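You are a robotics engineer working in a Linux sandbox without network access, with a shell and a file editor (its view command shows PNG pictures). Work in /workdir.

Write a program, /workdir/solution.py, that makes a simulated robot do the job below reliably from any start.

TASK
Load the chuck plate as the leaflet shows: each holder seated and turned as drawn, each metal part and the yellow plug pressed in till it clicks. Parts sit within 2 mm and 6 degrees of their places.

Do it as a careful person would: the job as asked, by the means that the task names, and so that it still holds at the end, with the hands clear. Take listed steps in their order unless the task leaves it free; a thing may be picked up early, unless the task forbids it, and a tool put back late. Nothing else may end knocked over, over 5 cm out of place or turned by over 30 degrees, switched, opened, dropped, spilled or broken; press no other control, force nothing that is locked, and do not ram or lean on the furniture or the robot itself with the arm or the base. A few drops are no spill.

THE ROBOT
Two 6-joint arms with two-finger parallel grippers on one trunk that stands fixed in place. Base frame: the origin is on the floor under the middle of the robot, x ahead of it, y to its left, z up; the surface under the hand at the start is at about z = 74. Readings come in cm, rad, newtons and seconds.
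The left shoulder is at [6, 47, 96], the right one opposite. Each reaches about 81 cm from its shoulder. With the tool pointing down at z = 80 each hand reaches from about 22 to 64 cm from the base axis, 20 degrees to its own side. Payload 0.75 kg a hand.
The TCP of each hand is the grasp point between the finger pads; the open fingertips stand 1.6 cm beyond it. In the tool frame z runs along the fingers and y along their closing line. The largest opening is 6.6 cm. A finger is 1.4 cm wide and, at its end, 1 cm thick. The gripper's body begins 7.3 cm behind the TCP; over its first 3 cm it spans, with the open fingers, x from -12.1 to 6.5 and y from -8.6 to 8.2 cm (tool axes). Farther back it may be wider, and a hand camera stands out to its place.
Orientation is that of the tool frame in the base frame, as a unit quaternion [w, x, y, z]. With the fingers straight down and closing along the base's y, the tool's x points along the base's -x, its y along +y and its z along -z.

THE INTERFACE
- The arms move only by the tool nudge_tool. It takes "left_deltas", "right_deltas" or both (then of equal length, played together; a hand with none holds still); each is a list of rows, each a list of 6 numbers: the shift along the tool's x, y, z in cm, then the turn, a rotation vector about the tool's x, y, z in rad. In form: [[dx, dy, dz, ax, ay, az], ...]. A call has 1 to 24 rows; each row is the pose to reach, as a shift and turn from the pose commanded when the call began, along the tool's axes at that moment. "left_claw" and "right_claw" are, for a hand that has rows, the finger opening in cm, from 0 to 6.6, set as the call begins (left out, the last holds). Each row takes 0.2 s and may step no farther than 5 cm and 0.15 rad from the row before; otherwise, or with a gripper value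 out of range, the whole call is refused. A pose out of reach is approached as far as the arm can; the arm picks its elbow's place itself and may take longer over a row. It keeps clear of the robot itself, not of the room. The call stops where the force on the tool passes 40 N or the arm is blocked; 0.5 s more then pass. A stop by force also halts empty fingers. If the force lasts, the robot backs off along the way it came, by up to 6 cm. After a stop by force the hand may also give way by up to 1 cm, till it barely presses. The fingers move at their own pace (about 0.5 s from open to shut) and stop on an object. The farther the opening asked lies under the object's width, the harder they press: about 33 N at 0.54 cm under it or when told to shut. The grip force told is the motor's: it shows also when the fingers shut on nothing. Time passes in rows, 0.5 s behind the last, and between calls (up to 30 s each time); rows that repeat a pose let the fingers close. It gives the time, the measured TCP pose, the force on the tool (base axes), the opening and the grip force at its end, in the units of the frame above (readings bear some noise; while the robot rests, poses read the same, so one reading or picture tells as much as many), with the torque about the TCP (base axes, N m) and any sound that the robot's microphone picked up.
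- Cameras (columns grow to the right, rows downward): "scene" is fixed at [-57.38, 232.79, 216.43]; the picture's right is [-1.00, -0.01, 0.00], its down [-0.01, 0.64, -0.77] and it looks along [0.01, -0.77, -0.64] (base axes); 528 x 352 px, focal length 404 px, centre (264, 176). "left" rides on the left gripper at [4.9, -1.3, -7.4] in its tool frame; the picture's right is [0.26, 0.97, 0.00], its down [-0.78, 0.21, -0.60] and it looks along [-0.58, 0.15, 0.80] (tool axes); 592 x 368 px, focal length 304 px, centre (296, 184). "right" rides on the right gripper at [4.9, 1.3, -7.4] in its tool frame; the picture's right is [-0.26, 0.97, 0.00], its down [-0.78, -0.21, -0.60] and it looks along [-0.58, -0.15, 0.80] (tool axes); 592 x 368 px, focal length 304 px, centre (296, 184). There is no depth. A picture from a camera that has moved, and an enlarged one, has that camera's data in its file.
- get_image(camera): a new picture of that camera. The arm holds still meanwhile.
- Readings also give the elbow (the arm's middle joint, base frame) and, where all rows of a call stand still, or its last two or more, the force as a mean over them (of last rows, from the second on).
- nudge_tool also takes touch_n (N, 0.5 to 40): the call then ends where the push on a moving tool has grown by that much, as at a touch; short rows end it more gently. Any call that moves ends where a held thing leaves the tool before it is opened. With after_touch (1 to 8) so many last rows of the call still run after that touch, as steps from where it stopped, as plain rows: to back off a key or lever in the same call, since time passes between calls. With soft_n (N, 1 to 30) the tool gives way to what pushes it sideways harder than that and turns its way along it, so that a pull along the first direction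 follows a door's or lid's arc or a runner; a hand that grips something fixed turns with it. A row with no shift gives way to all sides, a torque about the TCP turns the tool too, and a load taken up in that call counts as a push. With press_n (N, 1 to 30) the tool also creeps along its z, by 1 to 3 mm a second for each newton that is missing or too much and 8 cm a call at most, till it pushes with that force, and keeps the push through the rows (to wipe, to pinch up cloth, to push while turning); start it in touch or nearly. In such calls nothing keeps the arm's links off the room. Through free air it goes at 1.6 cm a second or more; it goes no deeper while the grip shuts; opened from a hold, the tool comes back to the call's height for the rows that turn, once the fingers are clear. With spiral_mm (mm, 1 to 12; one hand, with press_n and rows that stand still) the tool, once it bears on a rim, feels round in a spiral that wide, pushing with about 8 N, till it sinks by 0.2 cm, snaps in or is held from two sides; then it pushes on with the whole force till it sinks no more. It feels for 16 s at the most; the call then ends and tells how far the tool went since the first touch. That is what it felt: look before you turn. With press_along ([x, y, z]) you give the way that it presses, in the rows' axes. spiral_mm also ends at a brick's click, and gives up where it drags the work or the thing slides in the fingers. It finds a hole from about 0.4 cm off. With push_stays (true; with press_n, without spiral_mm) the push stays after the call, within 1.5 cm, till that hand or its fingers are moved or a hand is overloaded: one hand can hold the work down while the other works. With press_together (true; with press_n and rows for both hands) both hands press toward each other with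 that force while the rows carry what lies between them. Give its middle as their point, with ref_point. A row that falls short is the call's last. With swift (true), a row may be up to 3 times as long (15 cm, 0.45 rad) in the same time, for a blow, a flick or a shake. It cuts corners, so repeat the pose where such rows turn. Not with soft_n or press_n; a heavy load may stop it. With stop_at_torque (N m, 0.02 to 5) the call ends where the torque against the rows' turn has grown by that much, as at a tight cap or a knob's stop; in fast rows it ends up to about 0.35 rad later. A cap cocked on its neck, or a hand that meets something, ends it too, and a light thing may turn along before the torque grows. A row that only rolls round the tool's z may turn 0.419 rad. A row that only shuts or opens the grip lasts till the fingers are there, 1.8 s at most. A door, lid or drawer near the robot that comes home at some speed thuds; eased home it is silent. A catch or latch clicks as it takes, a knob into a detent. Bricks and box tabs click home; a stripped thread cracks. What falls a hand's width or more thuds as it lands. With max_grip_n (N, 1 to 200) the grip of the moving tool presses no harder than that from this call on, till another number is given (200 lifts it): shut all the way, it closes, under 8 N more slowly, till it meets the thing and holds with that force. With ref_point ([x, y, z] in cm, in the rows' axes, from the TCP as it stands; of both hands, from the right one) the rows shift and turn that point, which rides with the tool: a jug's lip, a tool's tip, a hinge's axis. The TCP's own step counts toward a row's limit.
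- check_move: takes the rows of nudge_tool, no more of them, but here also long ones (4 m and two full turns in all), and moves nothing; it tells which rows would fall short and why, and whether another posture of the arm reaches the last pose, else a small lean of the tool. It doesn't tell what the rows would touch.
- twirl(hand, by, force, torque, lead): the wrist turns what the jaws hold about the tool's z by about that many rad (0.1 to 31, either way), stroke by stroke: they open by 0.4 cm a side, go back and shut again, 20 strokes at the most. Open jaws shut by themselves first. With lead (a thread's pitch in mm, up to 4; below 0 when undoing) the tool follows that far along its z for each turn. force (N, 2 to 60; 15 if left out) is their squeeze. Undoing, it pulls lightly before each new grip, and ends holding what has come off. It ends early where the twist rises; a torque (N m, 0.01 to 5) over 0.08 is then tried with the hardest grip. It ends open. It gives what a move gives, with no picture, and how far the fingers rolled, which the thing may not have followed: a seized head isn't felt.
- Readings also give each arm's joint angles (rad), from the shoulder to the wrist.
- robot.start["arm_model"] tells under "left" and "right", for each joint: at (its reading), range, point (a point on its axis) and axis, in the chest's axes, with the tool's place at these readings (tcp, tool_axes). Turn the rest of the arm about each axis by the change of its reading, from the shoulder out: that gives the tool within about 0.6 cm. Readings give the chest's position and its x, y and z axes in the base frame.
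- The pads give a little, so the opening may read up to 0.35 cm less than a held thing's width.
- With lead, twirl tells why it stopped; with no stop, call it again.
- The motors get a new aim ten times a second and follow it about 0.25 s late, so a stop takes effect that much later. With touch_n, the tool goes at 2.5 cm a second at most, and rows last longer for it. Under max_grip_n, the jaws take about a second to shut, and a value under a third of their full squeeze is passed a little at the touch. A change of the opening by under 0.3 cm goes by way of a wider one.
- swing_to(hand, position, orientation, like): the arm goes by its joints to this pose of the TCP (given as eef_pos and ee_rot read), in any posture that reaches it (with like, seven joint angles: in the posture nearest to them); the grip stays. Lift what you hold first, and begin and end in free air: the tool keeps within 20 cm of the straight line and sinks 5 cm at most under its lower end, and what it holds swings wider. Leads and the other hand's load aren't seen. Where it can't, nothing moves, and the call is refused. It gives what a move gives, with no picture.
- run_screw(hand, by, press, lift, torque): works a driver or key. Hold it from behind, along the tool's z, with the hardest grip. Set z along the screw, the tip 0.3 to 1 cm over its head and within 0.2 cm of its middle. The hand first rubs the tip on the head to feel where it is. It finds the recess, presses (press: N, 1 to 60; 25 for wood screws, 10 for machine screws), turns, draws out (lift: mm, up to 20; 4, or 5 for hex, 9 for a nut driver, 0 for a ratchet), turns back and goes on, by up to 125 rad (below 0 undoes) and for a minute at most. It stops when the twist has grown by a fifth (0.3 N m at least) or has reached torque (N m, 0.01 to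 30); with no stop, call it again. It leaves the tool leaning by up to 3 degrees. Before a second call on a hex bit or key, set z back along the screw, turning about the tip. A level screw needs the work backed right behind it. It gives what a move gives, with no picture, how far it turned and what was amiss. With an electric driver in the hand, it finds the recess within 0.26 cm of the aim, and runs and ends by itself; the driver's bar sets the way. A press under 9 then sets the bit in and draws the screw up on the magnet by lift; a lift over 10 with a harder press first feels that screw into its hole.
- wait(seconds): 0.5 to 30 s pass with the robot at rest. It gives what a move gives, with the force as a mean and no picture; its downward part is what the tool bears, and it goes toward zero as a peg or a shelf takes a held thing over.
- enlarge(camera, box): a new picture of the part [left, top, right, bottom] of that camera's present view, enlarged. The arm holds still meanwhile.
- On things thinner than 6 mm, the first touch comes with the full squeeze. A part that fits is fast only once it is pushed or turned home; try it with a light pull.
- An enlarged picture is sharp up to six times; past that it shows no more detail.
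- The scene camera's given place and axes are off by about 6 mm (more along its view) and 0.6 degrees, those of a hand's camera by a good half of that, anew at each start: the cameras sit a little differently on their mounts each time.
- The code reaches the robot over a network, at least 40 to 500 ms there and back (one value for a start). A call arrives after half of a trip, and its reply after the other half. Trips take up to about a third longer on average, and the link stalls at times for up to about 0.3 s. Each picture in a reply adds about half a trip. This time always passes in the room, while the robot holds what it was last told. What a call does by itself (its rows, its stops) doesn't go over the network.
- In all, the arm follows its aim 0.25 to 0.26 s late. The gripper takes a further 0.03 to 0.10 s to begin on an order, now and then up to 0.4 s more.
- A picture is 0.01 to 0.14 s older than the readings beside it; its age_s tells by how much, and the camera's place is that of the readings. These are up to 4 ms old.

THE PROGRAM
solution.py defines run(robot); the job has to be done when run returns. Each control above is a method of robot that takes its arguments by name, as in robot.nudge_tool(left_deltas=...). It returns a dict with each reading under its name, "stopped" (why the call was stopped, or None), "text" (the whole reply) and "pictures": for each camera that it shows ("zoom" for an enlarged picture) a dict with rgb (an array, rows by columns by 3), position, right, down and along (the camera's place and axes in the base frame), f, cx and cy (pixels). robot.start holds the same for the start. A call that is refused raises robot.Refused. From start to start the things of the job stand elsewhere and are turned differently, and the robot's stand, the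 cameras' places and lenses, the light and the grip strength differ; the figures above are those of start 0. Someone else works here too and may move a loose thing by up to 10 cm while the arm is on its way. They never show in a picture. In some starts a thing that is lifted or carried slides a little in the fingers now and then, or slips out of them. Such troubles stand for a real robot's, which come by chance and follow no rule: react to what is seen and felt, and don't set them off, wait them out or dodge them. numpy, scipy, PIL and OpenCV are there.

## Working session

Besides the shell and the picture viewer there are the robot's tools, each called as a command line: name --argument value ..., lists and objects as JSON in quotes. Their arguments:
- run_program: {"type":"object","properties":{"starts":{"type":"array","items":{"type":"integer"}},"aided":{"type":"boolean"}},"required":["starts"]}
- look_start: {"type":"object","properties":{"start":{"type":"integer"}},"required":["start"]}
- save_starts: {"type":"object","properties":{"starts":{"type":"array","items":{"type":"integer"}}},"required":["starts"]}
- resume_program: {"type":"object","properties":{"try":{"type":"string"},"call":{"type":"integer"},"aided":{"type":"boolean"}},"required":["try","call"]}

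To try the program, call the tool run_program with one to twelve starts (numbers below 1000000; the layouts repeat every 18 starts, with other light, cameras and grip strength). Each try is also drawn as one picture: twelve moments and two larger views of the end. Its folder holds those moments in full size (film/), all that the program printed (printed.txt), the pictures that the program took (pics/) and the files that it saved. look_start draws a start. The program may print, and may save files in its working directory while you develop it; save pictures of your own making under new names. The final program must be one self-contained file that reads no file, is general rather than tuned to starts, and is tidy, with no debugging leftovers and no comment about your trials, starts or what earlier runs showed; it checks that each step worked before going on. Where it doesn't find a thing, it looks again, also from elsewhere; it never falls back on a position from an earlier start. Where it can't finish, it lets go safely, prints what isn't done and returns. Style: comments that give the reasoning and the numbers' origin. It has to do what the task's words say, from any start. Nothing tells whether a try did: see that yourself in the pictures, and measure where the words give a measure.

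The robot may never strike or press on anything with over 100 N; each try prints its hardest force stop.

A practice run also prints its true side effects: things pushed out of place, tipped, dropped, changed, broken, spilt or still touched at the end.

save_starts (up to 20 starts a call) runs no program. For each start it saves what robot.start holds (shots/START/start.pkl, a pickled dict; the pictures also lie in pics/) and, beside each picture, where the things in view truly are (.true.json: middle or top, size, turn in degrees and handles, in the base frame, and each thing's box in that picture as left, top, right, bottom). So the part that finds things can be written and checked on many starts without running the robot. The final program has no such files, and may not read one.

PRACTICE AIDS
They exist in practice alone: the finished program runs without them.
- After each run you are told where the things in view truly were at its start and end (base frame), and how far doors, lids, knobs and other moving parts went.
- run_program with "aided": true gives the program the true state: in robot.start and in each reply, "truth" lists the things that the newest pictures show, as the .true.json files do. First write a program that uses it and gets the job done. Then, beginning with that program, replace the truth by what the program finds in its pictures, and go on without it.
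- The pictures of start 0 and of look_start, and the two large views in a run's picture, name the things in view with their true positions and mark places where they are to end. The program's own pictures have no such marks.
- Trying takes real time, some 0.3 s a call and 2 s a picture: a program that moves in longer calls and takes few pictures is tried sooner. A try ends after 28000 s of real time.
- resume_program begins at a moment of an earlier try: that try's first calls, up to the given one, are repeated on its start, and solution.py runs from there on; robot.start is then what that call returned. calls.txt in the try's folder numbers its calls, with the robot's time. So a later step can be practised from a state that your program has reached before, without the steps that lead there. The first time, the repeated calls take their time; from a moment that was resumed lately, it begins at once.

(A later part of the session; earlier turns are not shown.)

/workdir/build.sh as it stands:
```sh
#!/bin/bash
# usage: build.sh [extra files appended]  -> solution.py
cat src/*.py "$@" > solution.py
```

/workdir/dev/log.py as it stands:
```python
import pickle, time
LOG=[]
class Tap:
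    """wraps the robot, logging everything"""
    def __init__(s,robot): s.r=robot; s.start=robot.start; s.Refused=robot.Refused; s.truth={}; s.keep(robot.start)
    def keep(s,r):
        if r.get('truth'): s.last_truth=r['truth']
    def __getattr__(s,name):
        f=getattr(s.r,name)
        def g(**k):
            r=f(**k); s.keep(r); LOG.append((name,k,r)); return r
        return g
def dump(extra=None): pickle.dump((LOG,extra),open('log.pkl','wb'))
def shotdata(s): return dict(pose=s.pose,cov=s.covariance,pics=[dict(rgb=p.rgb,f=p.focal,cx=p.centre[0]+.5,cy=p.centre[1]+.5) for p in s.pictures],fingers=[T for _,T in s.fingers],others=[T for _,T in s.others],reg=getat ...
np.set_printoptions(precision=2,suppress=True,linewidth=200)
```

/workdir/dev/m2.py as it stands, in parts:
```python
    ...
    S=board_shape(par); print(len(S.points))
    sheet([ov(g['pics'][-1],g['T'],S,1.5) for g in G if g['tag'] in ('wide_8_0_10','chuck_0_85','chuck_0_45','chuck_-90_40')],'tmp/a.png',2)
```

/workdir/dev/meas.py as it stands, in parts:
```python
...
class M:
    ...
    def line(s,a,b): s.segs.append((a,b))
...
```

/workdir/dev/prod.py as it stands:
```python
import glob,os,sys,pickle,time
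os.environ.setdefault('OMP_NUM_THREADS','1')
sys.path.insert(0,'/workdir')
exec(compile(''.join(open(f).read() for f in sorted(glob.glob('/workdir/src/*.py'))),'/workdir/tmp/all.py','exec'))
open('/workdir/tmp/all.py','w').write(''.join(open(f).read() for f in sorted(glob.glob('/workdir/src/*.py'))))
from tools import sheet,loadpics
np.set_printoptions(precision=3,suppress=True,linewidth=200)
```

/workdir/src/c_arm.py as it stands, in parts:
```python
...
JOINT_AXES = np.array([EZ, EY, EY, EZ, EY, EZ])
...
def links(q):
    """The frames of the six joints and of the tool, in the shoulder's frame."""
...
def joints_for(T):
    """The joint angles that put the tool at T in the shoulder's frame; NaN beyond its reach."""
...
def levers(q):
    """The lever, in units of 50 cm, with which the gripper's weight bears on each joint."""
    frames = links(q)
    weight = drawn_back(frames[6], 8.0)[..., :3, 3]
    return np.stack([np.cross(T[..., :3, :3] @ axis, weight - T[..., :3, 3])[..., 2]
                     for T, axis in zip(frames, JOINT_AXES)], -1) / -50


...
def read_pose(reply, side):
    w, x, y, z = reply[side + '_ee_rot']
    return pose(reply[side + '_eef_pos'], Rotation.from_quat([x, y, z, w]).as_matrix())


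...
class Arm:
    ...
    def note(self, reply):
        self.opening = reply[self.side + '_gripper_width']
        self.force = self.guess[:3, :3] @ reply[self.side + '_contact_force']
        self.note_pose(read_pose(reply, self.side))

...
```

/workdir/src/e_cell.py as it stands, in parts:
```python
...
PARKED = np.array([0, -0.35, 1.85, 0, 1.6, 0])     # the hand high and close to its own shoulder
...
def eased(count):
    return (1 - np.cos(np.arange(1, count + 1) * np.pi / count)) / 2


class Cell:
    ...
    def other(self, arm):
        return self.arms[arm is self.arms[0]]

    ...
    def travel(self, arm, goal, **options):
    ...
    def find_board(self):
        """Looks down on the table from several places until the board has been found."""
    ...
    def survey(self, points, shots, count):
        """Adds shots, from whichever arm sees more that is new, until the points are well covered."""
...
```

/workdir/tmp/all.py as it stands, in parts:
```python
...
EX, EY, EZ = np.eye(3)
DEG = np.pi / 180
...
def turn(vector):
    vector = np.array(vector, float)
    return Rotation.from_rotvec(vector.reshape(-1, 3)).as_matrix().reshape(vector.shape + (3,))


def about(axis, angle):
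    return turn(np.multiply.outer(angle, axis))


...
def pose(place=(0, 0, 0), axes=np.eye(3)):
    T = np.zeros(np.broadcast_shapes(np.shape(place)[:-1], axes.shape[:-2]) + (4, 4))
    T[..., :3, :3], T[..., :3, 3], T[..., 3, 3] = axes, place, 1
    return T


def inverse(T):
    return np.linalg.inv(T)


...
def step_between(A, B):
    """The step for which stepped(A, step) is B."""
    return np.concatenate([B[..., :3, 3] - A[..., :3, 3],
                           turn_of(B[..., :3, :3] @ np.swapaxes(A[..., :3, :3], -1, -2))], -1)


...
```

```bash
cd /workdir; sed -n '14,140p' runs/007_start2/printed.txt | cut -c1-150 | head -70; python3 - <<'E'
import pickle
L,x=pickle.load(open('runs/007_start2/log.pkl','rb'))
for n,k,r in L[-3:]: print(n,k,r['text'])
E
```

```text
left sh [0.45 0.12 0.06] [ 0.21 -0.11  1.27] off [ 0.16  0.24 -0.4  -3.31  0.07  0.64] sag [ 0.    0.11  0.77 -0.2  -2.56  0.  ] seat [-0.22  0.17 -0.
right sh [-0.19 -0.08  0.2 ] [-0.14  0.13 -0.34] off [-0.04 -0.25 -0.24  0.99 -1.02  0.82] sag [ 0.    0.31 -0.17  1.42 -1.05  0.  ] seat [ 0.35 -0.2 
27.553500645
arrive [-0.27  0.51 -0.28] [1.37 0.2  0.04] [-8.25  8.75 -0.9 ]
wait [-0.25  0.48 -0.26] [1.37 0.2  0.04] [-7.55  8.74  0.2 ]
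wait [-0.2   0.43 -0.25] [1.26 0.08 0.16] [-5.06  7.53 -0.8 ]
wait [-0.18  0.41 -0.25] [1.26 0.08 0.16] [-5.17  5.43  0.9 ]
fix0 [-0.16  0.08 -0.19] [ 0.32  0.05 -0.29] [-6.55  8.04 -0.3 ]
fix0 [-0.02 -0.16  0.07] [-0.14 -0.07 -0.19] [-8.35  9.35 -1.8 ]
fix0 [ 0.17 -0.19  0.12] [-0.6  -0.31  0.05] [ 0.99 -2.51  3.6 ]
fix0 [ 0.2  -0.08  0.07] [-0.25 -0.42  0.04] [ 0.7 -0.8  0.5]
0 [0.2, 0, 0] 0 [-0.13  0.05  0.03] [ 0.2  -0.06 -0.08] [-4.87  4.43 -0.2 ]
0 [0.2, 0, 0] 1 [-0.14  0.07 -0.04] [ 0.19  0.05 -0.08] [-5.76  7.33 -1.3 ]
0 [0.2, 0, 0] 2 [ 0.   0.1 -0.1] [0.19 0.28 0.38] [-9.04 10.15 -1.  ]
0 [-0.1, 0, 0] 0 [ 0.14  0.05 -0.09] [0.07 0.16 0.04] [-3.48  3.42  0.9 ]
0 [-0.1, 0, 0] 1 [ 0.07  0.   -0.09] [ 0.07  0.16 -0.08] [-1.68  2.61 -0.7 ]
0 [-0.1, 0, 0] 2 [ 0.06 -0.02 -0.09] [ 0.07  0.16 -0.08] [ 2.29 -2.31  0.3 ]
0 [0, 0.1, 0] 0 [ 0.05 -0.12 -0.1 ] [ 0.07  0.16 -0.08] [ 6.85 -7.84  1.3 ]
0 [0, 0.1, 0] 1 [-0.06 -0.03 -0.33] [ 0.2   0.16 -0.05] [  9.24 -10.35   0.3 ]
0 [0, 0.1, 0] 2 [-0.06 -0.03 -0.21] [ 0.2   0.05 -0.06] [ 7.45 -9.24 -2.9 ]
0 [0, -0.2, 0] 0 [-0.13  0.24 -0.17] [0.32 0.17 0.28] [-0.01 -1.7  -6.4 ]
0 [0, -0.2, 0] 1 [0.   0.09 0.05] [ 0.09 -0.06  0.26] [ 0.31  1.   -5.5 ]
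0 [0, -0.2, 0] 2 [-0.08  0.02  0.11] [-0.27  0.04 -0.08] [ 0.9   0.39 -3.8 ]
0 [0, 0, -2] 0 [ 0.39 -0.38  1.41] [-1.5  -1.28  0.03] [ 1.19 -1.01  4.2 ]
0 [0, 0, -2] 1 [-0.01 -0.04 -0.03] [ 0.   -0.12 -0.01] [-1.58  3.21  2.  ]
0 [0, 0, -2] 2 [-0.02 -0.03 -0.07] [-0.01 -0.01 -0.24] [-0.8 -0.1  1.8]
0 [0, 0, 2] 0 [-0.28  0.27 -1.28] [ 1.45  1.21 -0.03] [-1.09  1.01 -6.9 ]
0 [0, 0, 2] 1 [-0.06  0.11 -0.25] [0.42 0.28 0.04] [ 3.17 -4.32 -4.  ]
0 [0, 0, 2] 2 [ 0.02  0.01 -0.06] [0.19 0.05 0.03] [ 0.4  0.1 -7. ]
4 [0.2, 0, 0] 0 [-0.12 -0.14  0.22] [-0.39 -0.08 -0.09] [ 0.39 -2.   -4.4 ]
4 [0.2, 0, 0] 1 [ 0.08 -0.04  0.27] [-0.63 -0.21  0.02] [ 0.69 -1.6  -3.9 ]
4 [0.2, 0, 0] 2 [0.17 0.   0.33] [-0.28 -0.54  0.01] [-2.88  3.12 -3.6 ]
4 [-0.1, 0, 0] 0 [ 0.19 -0.06  0.32] [-0.39 -0.31  0.13] [ 2.68 -3.02  1.1 ]
4 [-0.1, 0, 0] 1 [-0.06  0.03  0.08] [-0.04 -0.18  0.15] [-1.88  3.41 -1.5 ]
4 [-0.1, 0, 0] 2 [-0.07  0.04  0.07] [-0.05 -0.08 -0.2 ] [-3.38  4.22 -0.2 ]
4 [0, 0.1, 0] 0 [-0.08 -0.06  0.07] [ 0.07 -0.07 -0.2 ] [-4.96  6.63 -1.6 ]
4 [0, 0.1, 0] 1 [-0.07 -0.07  0.03] [ 0.07 -0.07  0.03] [-5.96  6.13 -1.1 ]
4 [0, 0.1, 0] 2 [ 0.01 -0.03 -0.01] [0.07 0.04 0.14] [-2.69  2.22  1.6 ]
4 [0, -0.2, 0] 0 [ 0.03  0.16 -0.17] [0.18 0.16 0.15] [-7.74 10.05 -2.  ]
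4 [0, -0.2, 0] 1 [ 0.05 -0.01 -0.04] [-0.06  0.27  0.02] [-7.54  9.54 -2.4 ]
4 [0, -0.2, 0] 2 [ 0.11  0.02 -0.02] [0.18 0.16 0.01] [-2.28  3.41 -1.3 ]
4 [0, 0, -2] 0 [ 0.12 -0.16  0.51] [-0.71 -0.48 -0.16] [ 1.09 -1.11  4.1 ]
4 [0, 0, -2] 1 [-0.02 -0.02  0.03] [-0.24 -0.24 -0.13] [ 0.59 -0.9   4.2 ]
4 [0, 0, -2] 2 [-0.07  0.06 -0.28] [ 0.22  0.22 -0.01] [-4.56  6.13  1.1 ]
4 [0, 0, 2] 0 [-0.21  0.25 -1.36] [1.45 1.21 0.31] [ 0.4 -0.8 -7.4]
4 [0, 0, 2] 1 [ 0.02 -0.02  0.11] [ 0.19 -0.18 -0.1 ] [ 2.38 -2.61 -4.7 ]
4 [0, 0, 2] 2 [-0.02 -0.13  0.15] [-0.16 -0.07 -0.1 ] [ 6.06 -6.84 -1.7 ]
arrive [0.12 0.17 1.11] [-0.12 -0.87  0.1 ] [-10.5   16.56  -2.2 ]
wait [0.13 0.14 1.12] [-0.23 -0.98  0.14] [-10.01  15.16  -2.2 ]
wait [0.08 0.08 1.16] [-0.35 -0.65  0.04] [-6.54 10.04  0.2 ]
wait [0.08 0.06 1.16] [-0.38 -0.65  0.04] [-5.25  9.23  0.2 ]
fix0 [ 0.04 -0.22  0.41] [-0.72 -0.42 -0.32] [-1.29  1.31  2.9 ]
fix0 [-0.03 -0.07 -0.06] [ 0.    0.13 -0.11] [-4.45  8.93  0.1 ]
fix0 [-0.03 -0.06 -0.09] [ 0.    0.13 -0.11] [ 1.09 -1.11  1.9 ]
fix0 [ 0.08  0.11 -0.38] [ 0.6  -0.13  0.2 ] [ 4.35 -8.43  4.  ]
0 [0.2, 0, 0] 0 [-0.07  0.13 -0.32] [0.22 0.47 0.28] [ 2.18 -3.91  1.3 ]
0 [0.2, 0, 0] 1 [ 0.03  0.08 -0.19] [0.11 0.11 0.26] [-7.33 11.24 -3.9 ]
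0 [0.2, 0, 0] 2 [ 0.09  0.05 -0.  ] [-0.03 -0.18  0.09] [-8.33 12.25 -3.6 ]
0 [-0.1, 0, 0] 0 [0.15 0.08 0.02] [ 0.1  -0.13 -0.18] [-7.73 12.05 -4.4 ]
0 [-0.1, 0, 0] 1 [-0.   -0.04  0.06] [-0.04 -0.19 -0.39] [-2.08  4.11 -0.8 ]
0 [-0.1, 0, 0] 2 [-0.03 -0.05  0.07] [0.01 0.11 0.24] [ 0.59 -1.9  -0.5 ]
0 [0, 0.1, 0] 0 [-0.05 -0.16  0.07] [0.01 0.22 0.2 ] [ 2.77 -5.42  0.7 ]
0 [0, 0.1, 0] 1 [-0.16 -0.1  -0.15] [-0.01  0.18 -0.35] [  7.43 -12.84   3.3 ]
0 [0, 0.1, 0] 2 [-0.11  0.03 -0.59] [ 0.34  0.13 -0.07] [ 11.79 -18.87   1.  ]
0 [0, -0.2, 0] 0 [-0.07  0.24 -0.48] [0.45 0.16 0.02] [ 3.97 -5.62 -3.3 ]
0 [0, -0.2, 0] 1 [ 0.08 -0.05  0.5 ] [-0.37  0.07  0.09] [-1.98  3.11 -3.  ]
0 [0, -0.2, 0] 2 [ 0.15 -0.06  0.54] [-0.5  -0.26  0.2 ] [ 1.69 -2.01  0.3 ]
0 [0, 0, -2] 0 [ 0.24 -0.1   1.11] [-0.95 -0.96  0.09] [ 1.08 -3.31  4.6 ]
0 [0, 0, -2] 1 [ 0.06  0.   -0.13] [-0.13 -0.04 -0.  ] [-4.55  8.03  0.6 ]
0 [0, 0, -2] 2 [-0.03 -0.01 -0.25] [ 0.13 -0.03 -0.01] [-0.59  1.3   0.5 ]
nudge_tool {'left_deltas': [[-0.0171, -0.2664, -0.4874, 0.001, -0.0002, 0.0006], [-0.047, -0.7965, -1.4629, 0.003, -0.0004, 0.0017], [-0.062, -1.0616, -1.9506, 0.0039, -0.0005, 0.0022], [-0.062, -1.0616, -1.9506, 0.0039, -0.0005, 0.0022], [-0.062, -1.0616, -1.9506, 0.0039, -0.0005, 0.0022], [-0.062, -1.0616, -1.9506, 0.0039, -0.0005, 0.0022], [-0.062, -1.0616, -1.9506, 0.0039, -0.0005, 0.0022]]} clock: 279.5
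left_eef_pos: [36.08, -8.98, 91.82]
left_ee_rot: [0.01, 0.012, 0.971, -0.237]
left_contact_force: [-2.7, 4.4, -5.4]
left_mean force: [-3.26, 4.58, -5.49]
left_moment: [-0.28, -0.06, 0.08]
left_gripper_width: 6.59
left_grip_force: 0.0
left_joint angles: [1.004, 0.798, 0.0, 0.88, 0.274, 1.061, 0.894]
left_elbow: [19.81, 25.47, 113.06]
right_eef_pos: [31.18, -47.62, 108.39]
right_ee_rot: [0.009, -0.006, 1.0, -0.002]
right_contact_force: [0.0, -0.2, -0.3]
right_mean force: [0.04, -0.16, -0.14]
right_moment: [-0.02, -0.01, -0.01]
right_gripper_width: 6.61
right_grip_force: 0.1
right_joint angles: [-0.021, -0.365, 0.0, 1.861, -0.003, 1.627, -0.035]
right_elbow: [1.04, -47.14, 126.18]
left joints allow a turn about the tool's z of: [3.84, -2.094]
chest position: [0.0, -0.01, 96.0]
chest axes: [[1.0, 0.0, 0.0], [0.0, 1.0, 0.0], [0.0, 0.0, 1.0]]
nudge_tool {'left_deltas': [[-0.1254, -0.4422, -0.6132, 0.0111, -0.0092, 0.0032], [-0.2487, -0.883, -1.2268, 0.0221, -0.0182, 0.0064], [-0.2487, -0.883, -1.2268, 0.0221, -0.0182, 0.0064], [-0.2487, -0.883, -1.2268, 0.0221, -0.0182, 0.0064], [-0.2487, -0.883, -1.2268, 0.0221, -0.0182, 0.0064], [-0.2487, -0.883, -1.2268, 0.0221, -0.0182, 0.0064]]} clock: 281.7
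left_eef_pos: [36.21, -9.12, 92.69]
left_ee_rot: [0.016, 0.013, 0.97, -0.244]
left_contact_force: [5.9, -10.4, -2.9]
left_mean force: [5.47, -8.28, -4.22]
left_moment: [0.19, 0.24, -0.04]
left_gripper_width: 6.59
left_grip_force: 0.1
left_joint angles: [1.004, 0.789, 0.0, 0.871, 0.272, 1.063, 0.894]
left_elbow: [19.48, 25.51, 112.89]
right_eef_pos: [31.18, -47.62, 108.39]
right_ee_rot: [0.009, -0.006, 1.0, -0.002]
right_contact_force: [1.5, -0.3, 1.1]
right_mean force: [-0.21, -0.06, -0.08]
right_moment: [0.02, 0.0, 0.0]
right_gripper_width: 6.61
right_grip_force: 0.0
right_joint angles: [-0.021, -0.365, 0.0, 1.861, -0.003, 1.627, -0.035]
right_elbow: [1.04, -47.14, 126.18]
left joints allow a turn about the tool's z of: [3.84, -2.094]
chest position: [0.0, -0.01, 96.0]
chest axes: [[1.0, 0.0, 0.0], [0.0, 1.0, 0.0], [0.0, 0.0, 1.0]]
nudge_tool {'left_deltas': [[-0.1019, -0.3687, -0.5149, 0.0082, -0.0069, 0.0017], [-0.1019, -0.3687, -0.5149, 0.0082, -0.0069, 0.0017], [-0.1019, -0.3687, -0.5149, 0.0082, -0.0069, 0.0017], [-0.1019, -0.3687, -0.5149, 0.0082, -0.0069, 0.0017], [-0.1019, -0.3687, -0.5149, 0.0082, -0.0069, 0.0017]]} clock: 283.7
left_eef_pos: [36.38, -9.15, 93.4]
left_ee_rot: [0.02, 0.011, 0.969, -0.248]
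left_contact_force: [2.6, -3.2, -5.7]
left_mean force: [3.01, -4.71, -4.82]
left_moment: [-0.14, 0.01, 0.01]
left_gripper_width: 6.59
left_grip_force: 0.1
left_joint angles: [1.004, 0.778, 0.0, 0.869, 0.267, 1.059, 0.899]
left_elbow: [19.82, 25.35, 113.02]
right_eef_pos: [31.18, -47.62, 108.39]
right_ee_rot: [0.009, -0.006, 1.0, -0.002]
right_contact_force: [-0.4, 0.4, -0.6]
right_mean force: [0.17, -0.18, 0.09]
right_moment: [-0.02, 0.0, -0.07]
right_gripper_width: 6.61
right_grip_force: 0.0
right_joint angles: [-0.021, -0.365, 0.0, 1.861, -0.003, 1.627, -0.035]
right_elbow: [1.04, -47.14, 126.18]
left joints allow a turn about the tool's z of: [3.84, -2.094]
chest position: [0.0, -0.01, 96.0]
chest axes: [[1.0, 0.0, 0.0], [0.0, 1.0, 0.0], [0.0, 0.0, 1.0]]
```

```bash
cd /workdir; cat > dev/fr.py <<'E'
exec(open('dev/prod.py').read())
import matplotlib; matplotlib.use('Agg'); import matplotlib.pyplot as plt
L,x=pickle.load(open(sys.argv[1]+'/log.pkl','rb')); st=x['start']
side='left'; sh=pose([6,47,96])
cmd=read_pose(st,side); D=[]
def torques(q,r):
    fr=links(q); F=np.array(r[side+'_contact_force']); M=np.array(r[side+'_moment']); p=fr[6][:3,3]
    return np.array([(T[:3,:3]@a)@(np.cross((p-T[:3,3])/100,F)+M) for T,a in zip(fr,JOINT_AXES)])
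for n,k,r in L:
    if side+'_deltas' in k: row=np.array(k[side+'_deltas'][-1]); cmd=cmd@pose(row[:3],turn(row[3:]))
    if side+'_eef_pos' in r and (side+'_deltas' in k or n=='wait'):
        q=joints_for(inverse(sh)@read_pose(r,side)); qc=joints_for(inverse(sh)@cmd)
        D.append((q,qc,torques(q,r),r['clock']))
q,qc,tau,t=[np.array(a) for a in zip(*D)]
fig,ax=plt.subplots(6,2,figsize=(18,14),width_ratios=[4,1])
for j in range(6):
    ax[j,0].plot((qc-q)[:,j]/DEG,'.-',label='cmd-q'); ax[j,0].plot(np.clip(np.r_[0,np.diff(q[:,j])]/DEG,-1.5,1.5),'x',label='dq'); ax[j,0].grid()
    ax[j,1].plot((qc-q)[:,j]/DEG,-tau[:,j],'.'); ax[j,1].grid()
plt.tight_layout(); plt.savefig('tmp/a.png',dpi=95)
E
python3 dev/fr.py runs/007_start2
```

```text
Traceback (most recent call last):
  File "/workdir/dev/fr.py", line 2, in <module>
    import matplotlib; matplotlib.use('Agg'); import matplotlib.pyplot as plt
    ^^^^^^^^^^^^^^^^^
ModuleNotFoundError: No module named 'matplotlib'
```

```bash
cd /workdir; cat >> tools.py <<'E'
def plot(series,w=900,h=220,title='',xlim=None,ylim=None):
    """series: list of (x,y,style) style '-' or '.'"""
    im=np.full((h,w,3),255,np.uint8); X=np.concatenate([s[0] for s in series]); Y=np.concatenate([s[1] for s in series])
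    x0,x1=xlim or (np.nanmin(X),np.nanmax(X)); y0,y1=ylim or (np.nanmin(Y),np.nanmax(Y)); x1+=1e-9; y1+=1e-9
    f=lambda x,y:(int(40+(x-x0)/(x1-x0)*(w-50)),int(h-18-(y-y0)/(y1-y0)*(h-28)))
    def tk(a,b):
        s=10**np.floor(np.log10((b-a)/3)); s*=1 if (b-a)/s<8 else 2 if (b-a)/s<16 else 5; return np.arange(np.ceil(a/s)*s,b,s)
    for y in tk(y0,y1): cv2.line(im,f(x0,y),f(x1,y),(215,)*3 if abs(y)>1e-9 else (120,)*3); cv2.putText(im,'%.3g'%round(y,6),(0,f(x0,y)[1]+4),0,0.35,(0,0,0))
    for x in tk(x0,x1): cv2.line(im,f(x,y0),f(x,y1),(215,)*3); cv2.putText(im,'%.3g'%round(x,6),(f(x,y0)[0]-8,h-4),0,0.35,(0,0,0))
    for (x,y,st),c in zip(series,[(200,0,0),(0,0,220),(0,150,0),(150,0,150),(0,150,200),(0,0,0)]*3):
        P=[f(a,b) for a,b in zip(x,y) if np.isfinite(a+b)]
        for p in P: cv2.circle(im,p,2,c,-1)
        if st=='-':
            for a,b in zip(P,P[1:]): cv2.line(im,a,b,c)
    cv2.putText(im,title,(50,14),0,0.45,(0,0,0)); return im
E
python3 - <<'E'
s=open('/workdir/dev/fr.py').read()
s=s.replace("import matplotlib; matplotlib.use('Agg'); import matplotlib.pyplot as plt","from tools import plot")
s=s[:s.index('fig,ax')]+'''i=np.arange(len(q))
cv2.imwrite('tmp/a.png',np.vstack([np.hstack([plot([(i,(qc-q)[:,j]/DEG,'-'),(i,np.clip(np.r_[0,np.diff(q[:,j])]/DEG,-1,1),'.')],1300,200,f'joint {j}: cmd-q, dq'),plot([((qc-q)[:,j]/DEG,-tau[:,j],'.')],400,200,'tau vs e')]) for j in range(6)]))
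'''
open('/workdir/dev/fr.py','w').write(s)
E
python3 dev/fr.py runs/007_start2
```

```text
(no output)
```

View /workdir/tmp/a.png

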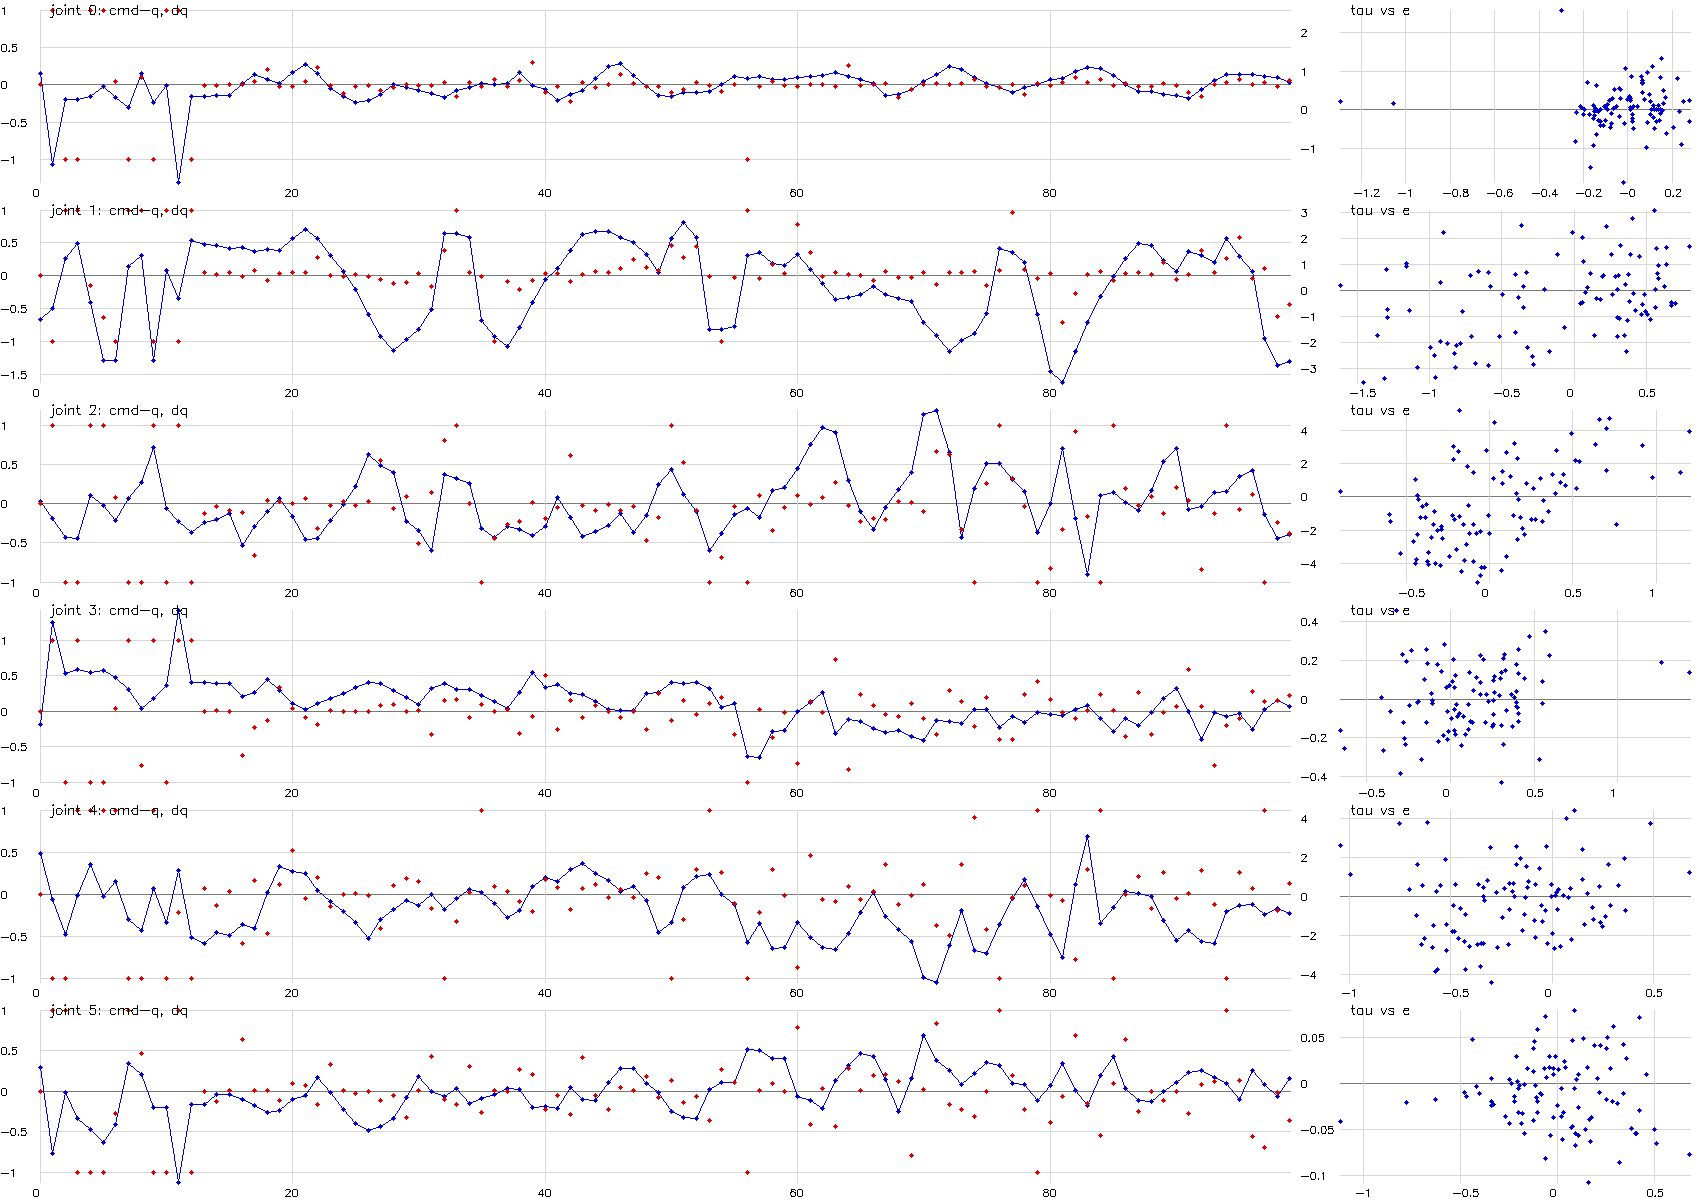

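```bash
cd /workdir; cat > dev/x2.py <<'E'
def run(robot):
    robot=Tap(robot); cell=Cell(robot); t=time.process_time()
    shots=[]
    try:
        shots=[cell.find_board()]
        pts=np.array(list(itertools.product(np.arange(-10,36,4.0),np.arange(-48,42,4.0),[2.0])))
        cell.survey(pts,shots,12)
        robot.get_image(camera='scene')
        for a in cell.arms:
          cell.travel(cell.other(a),PARKED); sg=1 if a.side=='left' else -1
          for place in ([32,30*sg,94],[40,2*sg,94]):
            q0=joints_for(inverse(a.shoulder)@pose(place,about(EY,np.pi))); cell.travel(a,q0)
            cmd=read_pose(robot.start,a.side)
            for n,k,r in LOG:
                if a.side+'_deltas' in k: row=np.array(k[a.side+'_deltas'][-1]); cmd=cmd@pose(row[:3],turn(row[3:]))
            def go(q):
                nonlocal cmd
                qc=joints_for(inverse(a.shoulder)@cmd); R=a.shoulder@links(qc+np.outer(eased(6),q-qc))[6]
                rows=step_between(pose(),inverse(cmd)@R).round(5); a.note(robot.nudge_tool(**{a.side+'_deltas':rows.tolist()})); cmd=cmd@pose(rows[-1,:3],turn(rows[-1,3:]))
            def rep(t): print('ID',a.side,place[0],t,(joints_for(inverse(a.shoulder)@cmd)-a.q)/DEG,levers(a.q)[1:3],a.force,file=F)
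            F=open('id.txt','a')
            for d in (3,0,3,0):
                go(q0+d*DEG); rep(f'{"+" if d else "-"} t0 ')
            for d in (3,0):
                go(q0+d*DEG)
                for w in (1,3,16): a.note(robot.wait(seconds=w)); rep(f'{"+" if d else "-"} w{w:<2}')
            F.close()
    finally:
        truth=[r['truth'] for n,k,r in LOG if r.get('truth')]+[robot.start.get('truth')]
        for n,k,r in LOG: r.pop('pictures',None)
        dump(dict(shots=[shotdata(s) for s in shots],truth=truth,start=robot.start,arms=[(a.guess,a.errors,a.spread) for a in cell.arms]))
E
./build.sh dev/log.py dev/x2.py
```

```text
(no output)
```

run_program --starts '[5,10,16]' --aided true

```text
start 5: the program ran to its end; ended at 424 s after 97 calls; force stops 0; side effects: none; picture: runs/008_start5/film.png
truly, at the start (base frame, cm): sprung holder middle [47.3, 26.4, 79.0], turned 125.0 degrees; sprung holder middle [44.9, 5.0, 77.9], turned -55.0 degrees; sprung holder middle [59.7, 12.7, 79.0], turned -63.0 degrees; slit block middle [36.6, -44.3, 75.3], turned 0.0 degrees; brass comb middle [54.4, -6.1, 78.3], turned 108.0 degrees; dovetail punch middle [47.8, -33.0, 78.8], turned -53.0 degrees; blanking plug middle [54.9, -14.7, 77.0], turned 136.0 degrees; chuck plate middle [35.7, -5.0, 77.9], turned -90.0 degrees; chuck kit board middle [42.0, -7.0, 76.9], turned -90.0 degrees
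truly, at the end (base frame, cm): sprung holder middle [47.3, 26.4, 79.0], turned 125.0 degrees; sprung holder middle [44.9, 5.0, 77.9], turned -55.0 degrees; sprung holder middle [59.7, 12.7, 79.0], turned -63.0 degrees; slit block middle [36.6, -44.3, 75.3], turned 0.0 degrees; brass comb middle [54.4, -6.1, 78.3], turned 108.0 degrees; dovetail punch middle [47.8, -33.0, 78.8], turned -53.0 degrees; blanking plug middle [54.9, -14.7, 77.0], turned 136.0 degrees; chuck plate middle [35.7, -5.0, 77.9], turned -90.0 degrees; chuck kit board middle [42.0, -7.0, 76.9], turned -90.0 degrees; chuck plate leaflet middle [77.8, -10.5, 87.3], turned -81.0 degrees
truly, parts that move: brown mailer left inner wall turns from 90 (shut) to 0 (open) degrees: 0 at the start, 0 to 0 on the way, 0 at the end; brown mailer left outer wall turns from 90 (shut) to 0 (open) degrees: -0 at the start, -0 to -0 on the way, -0 at the end; brown mailer left wall top turns from 90 (shut) to 0 (open) degrees: 0 at the start, 0 to 0 on the way, 0 at the end; brown mailer left front ear turns from 90 (shut) to 0 (open) degrees: -0 at the start, -0 to -0 on the way, -0 at the end; brown mailer left back ear turns from 90 (shut) to 0 (open) degrees: 0 at the start, 0 to 0 on the way, 0 at the end; brown mailer left lid wing turns from 90 (shut) to 0 (open) degrees: 0 at the start, 0 to 0 on the way, 0 at the end

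start 10: the program ran to its end; ended at 364 s after 94 calls; force stops 0; side effects: none; picture: runs/008_start10/film.png
truly, at the start (base frame, cm): sprung holder middle [58.4, 22.3, 79.0], turned 65.0 degrees; sprung holder middle [49.5, 3.9, 79.0], turned 180.0 degrees; sprung holder middle [65.2, -29.1, 79.0], turned -132.0 degrees; slit block middle [52.0, -34.7, 80.1], turned -124.0 degrees; brass comb middle [67.1, -21.5, 75.3], turned -174.0 degrees; dovetail punch middle [32.5, -40.9, 78.8], turned -58.0 degrees; blanking plug middle [38.4, -31.9, 77.0], turned 109.0 degrees; chuck plate middle [40.7, -10.0, 77.9], turned -90.0 degrees; chuck kit board middle [47.0, -12.0, 76.9], turned -90.0 degrees
truly, at the end (base frame, cm): sprung holder middle [58.4, 22.3, 79.0], turned 65.0 degrees; sprung holder middle [49.5, 3.9, 79.0], turned 180.0 degrees; sprung holder middle [65.2, -29.1, 79.0], turned -132.0 degrees; slit block middle [52.0, -34.7, 80.1], turned -124.0 degrees; brass comb middle [67.1, -21.5, 75.3], turned -174.0 degrees; dovetail punch middle [32.5, -40.9, 78.8], turned -58.0 degrees; blanking plug middle [38.4, -31.9, 77.0], turned 109.0 degrees; chuck plate middle [40.7, -10.0, 77.9], turned -90.0 degrees; chuck kit board middle [47.0, -12.0, 76.9], turned -90.0 degrees; chuck plate leaflet middle [82.5, -2.6, 87.3], turned -83.0 degrees
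truly, parts that move: brown mailer left inner wall turns from 90 (shut) to 0 (open) degrees: 0 at the start, 0 to 0 on the way, 0 at the end; brown mailer left wall top turns from 90 (shut) to 0 (open) degrees: 0 at the start, 0 to 0 on the way, 0 at the end; brown mailer left outer wall turns from 90 (shut) to 0 (open) degrees: -0 at the start, -0 to -0 on the way, -0 at the end; brown mailer left back ear turns from 90 (shut) to 0 (open) degrees: 0 at the start, 0 to 0 on the way, 0 at the end; brown mailer front wall turns from 90 (shut) to 0 (open) degrees: -0 at the start, -0 to -0 on the way, -0 at the end

start 16: the program ran to its end; ended at 382 s after 94 calls; force stops 0; side effects: none; picture: runs/008_start16/film.png
truly, at the start (base frame, cm): sprung holder middle [63.9, 4.4, 76.8], turned 88.0 degrees; sprung holder middle [64.3, -4.6, 76.5], turned 135.0 degrees; sprung holder middle [53.0, 20.3, 79.0], turned -12.0 degrees; slit block middle [50.4, -38.6, 80.1], turned 93.0 degrees; brass comb middle [61.6, -14.8, 75.3], turned -35.0 degrees; dovetail punch middle [43.5, -36.5, 78.8], turned -126.0 degrees; blanking plug middle [48.1, -20.8, 77.0], turned -102.0 degrees; chuck plate middle [35.7, -10.0, 77.9], turned -90.0 degrees; chuck kit board middle [42.0, -12.0, 76.9], turned -90.0 degrees
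truly, at the end (base frame, cm): sprung holder middle [63.9, 4.4, 76.8], turned 88.0 degrees; sprung holder middle [64.3, -4.6, 76.5], turned 135.0 degrees; sprung holder middle [53.0, 20.3, 79.0], turned -12.0 degrees; slit block middle [50.4, -38.6, 80.1], turned 93.0 degrees; brass comb middle [61.6, -14.8, 75.3], turned -35.0 degrees; dovetail punch middle [43.5, -36.5, 78.8], turned -126.0 degrees; blanking plug middle [48.1, -20.8, 77.0], turned -102.0 degrees; chuck plate middle [35.7, -10.0, 77.9], turned -90.0 degrees; chuck kit board middle [42.0, -12.0, 76.9], turned -90.0 degrees; chuck plate leaflet middle [81.8, -4.3, 87.3], turned -100.0 degrees
truly, parts that move: brown mailer left inner wall turns from 90 (shut) to 0 (open) degrees: 0 at the start, 0 to 0 on the way, 0 at the end; brown mailer left wall top turns from 90 (shut) to 0 (open) degrees: 0 at the start, 0 to 0 on the way, 0 at the end; brown mailer left outer wall turns from 90 (shut) to 0 (open) degrees: -0 at the start, -0 to -0 on the way, -0 at the end; brown mailer left back ear turns from 90 (shut) to 0 (open) degrees: 0 at the start, 0 to 0 on the way, 0 at the end; brown mailer left front ear turns from 90 (shut) to 0 (open) degrees: -0 at the start, -0 to -0 on the way, -0 at the end; brown mailer left lid wing turns from 90 (shut) to 0 (open) degrees: 0 at the start, 0 to 0 on the way, 0 at the end; brown mailer lid turns from 90 (shut) to 0 (open) degrees: -0 at the start, -0 to -0 on the way, -0 at the end; brown mailer tuck flap turns from 90 (shut) to 0 (open) degrees: -0 at the start, -0 to -0 on the way, -0 at the end
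```

```bash
cd /workdir; cut -c4-70 runs/008_start5/id.txt; for s in 10 16; do grep -h "t0\|w16" runs/008_start$s/id.txt | cut -c4-70 | awk 'NR%6!=1 && NR%6!=2'; echo; done
```

```text
left 32 + t0  [ 0.21  0.47  0.48  0.21  0.08 -0.08] [0.59 0.49] [ 0
left 32 - t0  [ 0.04 -0.49 -0.51 -0.4  -0.34 -0.02] [0.62 0.54] [ 0
left 32 + t0  [0.31 0.74 0.06 0.39 0.44 0.3 ] [0.59 0.49] [ 1.16 -1
left 32 - t0  [-0.34 -0.49 -0.58 -0.02 -0.16 -0.33] [0.62 0.54] [ 0
left 32 + w1  [0.4  0.53 0.21 0.19 0.36 0.36] [0.59 0.49] [ 1.03 -0
left 32 + w3  [0.24 0.53 0.05 0.29 0.34 0.16] [0.59 0.49] [ 0.96 -1
left 32 + w16 [ 0.16  0.42 -0.09  0.25  0.18  0.1 ] [0.59 0.48] [-0
left 32 - w1  [-0.3  -0.42 -0.47  0.12 -0.12 -0.46] [0.62 0.54] [ 1
left 32 - w3  [-0.22 -0.44 -0.28  0.06 -0.2  -0.36] [0.62 0.54] [ 2
left 32 - w16 [-0.17 -0.25 -0.03  0.17 -0.17 -0.36] [0.62 0.54] [ 1
left 40 + t0  [ 0.15 -0.12  1.01 -0.01 -0.3   0.04] [1.11 0.56] [-4
left 40 - t0  [-0.09 -2.03  1.02 -0.49 -0.78 -0.02] [1.13 0.59] [ 1
left 40 + t0  [ 0.1  -0.16  1.17  0.22 -0.31  0.  ] [1.11 0.57] [ 2
left 40 - t0  [-0.22 -2.18  0.96 -0.36 -0.96 -0.13] [1.13 0.59] [ 1
left 40 + w1  [ 0.23 -0.45  1.38 -0.22 -0.76 -0.03] [1.11 0.56] [-6
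left 40 + w3  [ 0.18 -0.38  1.15 -0.14 -0.68 -0.06] [1.11 0.56] [-4
left 40 + w16 [ 0.14 -0.58  1.15 -0.2  -0.73  0.02] [1.11 0.56] [-3
left 40 - w1  [-0.03 -2.11  0.87 -0.44 -0.86  0.05] [1.13 0.59] [ 2
left 40 - w3  [-0.03 -1.94  0.89 -0.4  -0.81  0.05] [1.13 0.59] [ 4
left 40 - w16 [ 0.02 -1.66  1.33 -0.33 -0.86 -0.01] [1.13 0.59] [ 5
right 32 + t0  [ 0.28  0.41  0.47 -0.16  0.27  0.27] [0.59 0.49] [1
right 32 - t0  [ 0.06 -0.55 -0.54 -0.58  0.07  0.19] [0.62 0.54] [-
right 32 + t0  [ 0.31  0.72  0.23 -0.11  0.45  0.28] [0.59 0.49] [0
right 32 - t0  [-0.05 -0.64 -0.44 -0.62 -0.2   0.21] [0.62 0.54] [ 
right 32 + w1  [ 0.34  0.5   0.23 -0.24  0.48  0.6 ] [0.59 0.49] [0
right 32 + w3  [ 0.3   0.45  0.14 -0.22  0.46  0.56] [0.59 0.49] [-
right 32 + w16 [ 0.22  0.28  0.04 -0.25  0.33  0.49] [0.59 0.48] [-
right 32 - w1  [ 0.07 -0.65 -0.22 -0.68 -0.1   0.59] [0.62 0.54] [ 
right 32 - w3  [ 0.08 -0.45 -0.23 -0.65 -0.03  0.59] [0.62 0.54] [ 
right 32 - w16 [ 0.12 -0.23 -0.14 -0.59  0.17  0.59] [0.62 0.54] [ 
right 40 + t0  [ 0.17 -0.04  1.27  0.26 -0.45  0.06] [1.11 0.57] [-
right 40 - t0  [-0.13 -1.9   0.96 -0.23 -0.67 -0.03] [1.13 0.59] [-
right 40 + t0  [ 0.14  0.    0.74  0.46 -0.26  0.06] [1.11 0.56] [4
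right 40 - t0  [-0.17 -2.01  0.9  -0.06 -0.52  0.17] [1.13 0.59] [1
right 40 + w1  [ 0.26 -0.38  1.34  0.08 -0.74  0.02] [1.11 0.56] [-
right 40 + w3  [ 0.22 -0.34  1.17  0.09 -0.6   0.11] [1.11 0.56] [-
right 40 + w16 [ 0.2  -0.38  0.92  0.05 -0.47  0.1 ] [1.11 0.56] [-
right 40 - w1  [-0.1  -2.    1.23 -0.18 -0.52  0.22] [1.13 0.59] [1
right 40 - w3  [-0.1  -1.63  0.71 -0.16 -0.2   0.11] [1.13 0.59] [1
right 40 - w16 [-0.04 -1.29  0.74 -0.11 -0.25  0.18] [1.13 0.59] [ 
left 32 + t0  [ 0.14  0.7   0.09  0.73  0.52 -0.37] [0.59 0.49] [ 0
left 32 - t0  [-0.34 -0.49 -0.74  0.54  0.04 -0.45] [0.62 0.54] [ 1
left 32 + w16 [ 0.05  0.39 -0.19  0.62  0.39 -0.16] [0.59 0.48] [-0
left 32 - w16 [-0.33 -0.05 -0.33  0.66  0.08 -0.83] [0.62 0.54] [ 2
left 40 + t0  [ 0.18  0.25  0.81  0.2  -0.05  0.09] [1.11 0.57] [ 0
left 40 - t0  [-0.13 -2.09  0.69 -0.17 -0.91 -0.03] [1.13 0.59] [ 5
left 40 + w16 [-0.02 -0.16  0.48  0.51 -0.17  0.15] [1.11 0.56] [-3
left 40 - w16 [-0.1  -1.1   0.2   0.16 -0.22  0.14] [1.13 0.59] [ 7
right 32 + t0  [ 0.16  0.26  0.55  0.3   0.17 -0.05] [0.59 0.49] [ 
right 32 - t0  [-0.17 -0.91 -0.19 -0.2  -0.42 -0.31] [0.62 0.54] [ 
right 32 + w16 [ 0.1   0.21  0.25  0.23 -0.14  0.03] [0.59 0.48] [-
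right 32 - w16 [-0.18 -0.42  0.06 -0.07 -0.15 -0.38] [0.62 0.54] [ 
right 40 + t0  [ 0.15 -0.55  1.54  0.6  -0.69  0.19] [1.11 0.56] [1
right 40 - t0  [-0.22 -2.87  2.23  0.16 -1.68 -0.09] [1.13 0.59] [ 
right 40 + w16 [ 0.05 -1.21  2.03  0.5  -1.25 -0.16] [1.11 0.56] [-
right 40 - w16 [-0.07 -1.86  1.53  0.14 -1.   -0.06] [1.13 0.59] [ 

left 32 + t0  [0.07 0.56 0.2  0.26 0.42 0.23] [0.59 0.49] [1.1 0.8 
left 32 - t0  [-0.02 -0.1  -1.05  0.1   0.38 -0.18] [0.61 0.54] [ 0
left 32 + w16 [-0.03  0.45 -0.25  0.35  0.53 -0.25] [0.59 0.48] [-0
left 32 - w16 [ 0.05 -0.39  0.07  0.1  -0.03 -0.1 ] [0.62 0.54] [ 3
left 40 + t0  [ 0.09 -0.38  1.18 -0.   -0.37  0.09] [1.11 0.56] [-9
left 40 - t0  [-0.07 -1.46  0.25 -0.29 -0.3  -0.21] [1.13 0.59] [  
left 40 + w16 [ 0.1  -0.61  1.31 -0.06 -0.67 -0.03] [1.11 0.56] [-0
left 40 - w16 [-0.03 -1.66  1.47 -0.26 -0.91 -0.06] [1.13 0.59] [ 4
right 32 + t0  [ 0.32  0.47  0.37 -0.35  0.43  0.39] [0.59 0.49] [1
right 32 - t0  [-0.3  -0.76 -0.37 -0.52 -0.21 -0.42] [0.62 0.54] [-
right 32 + w16 [ 0.02  0.17  0.18 -0.24  0.14  0.28] [0.59 0.48] [-
right 32 - w16 [-0.19 -0.4   0.06 -0.41 -0.23 -0.13] [0.62 0.54] [ 
right 40 + t0  [ 0.   -0.27  1.16  0.26 -0.53  0.02] [1.11 0.56] [-
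right 40 - t0  [-0.04 -2.14  1.37 -0.18 -1.09  0.06] [1.13 0.59] [1
right 40 + w16 [ 0.08 -0.34  0.98  0.05 -0.57  0.09] [1.11 0.56] [-
right 40 - w16 [-0.04 -1.69  1.29 -0.11 -0.98  0.06] [1.13 0.59] [ 
```

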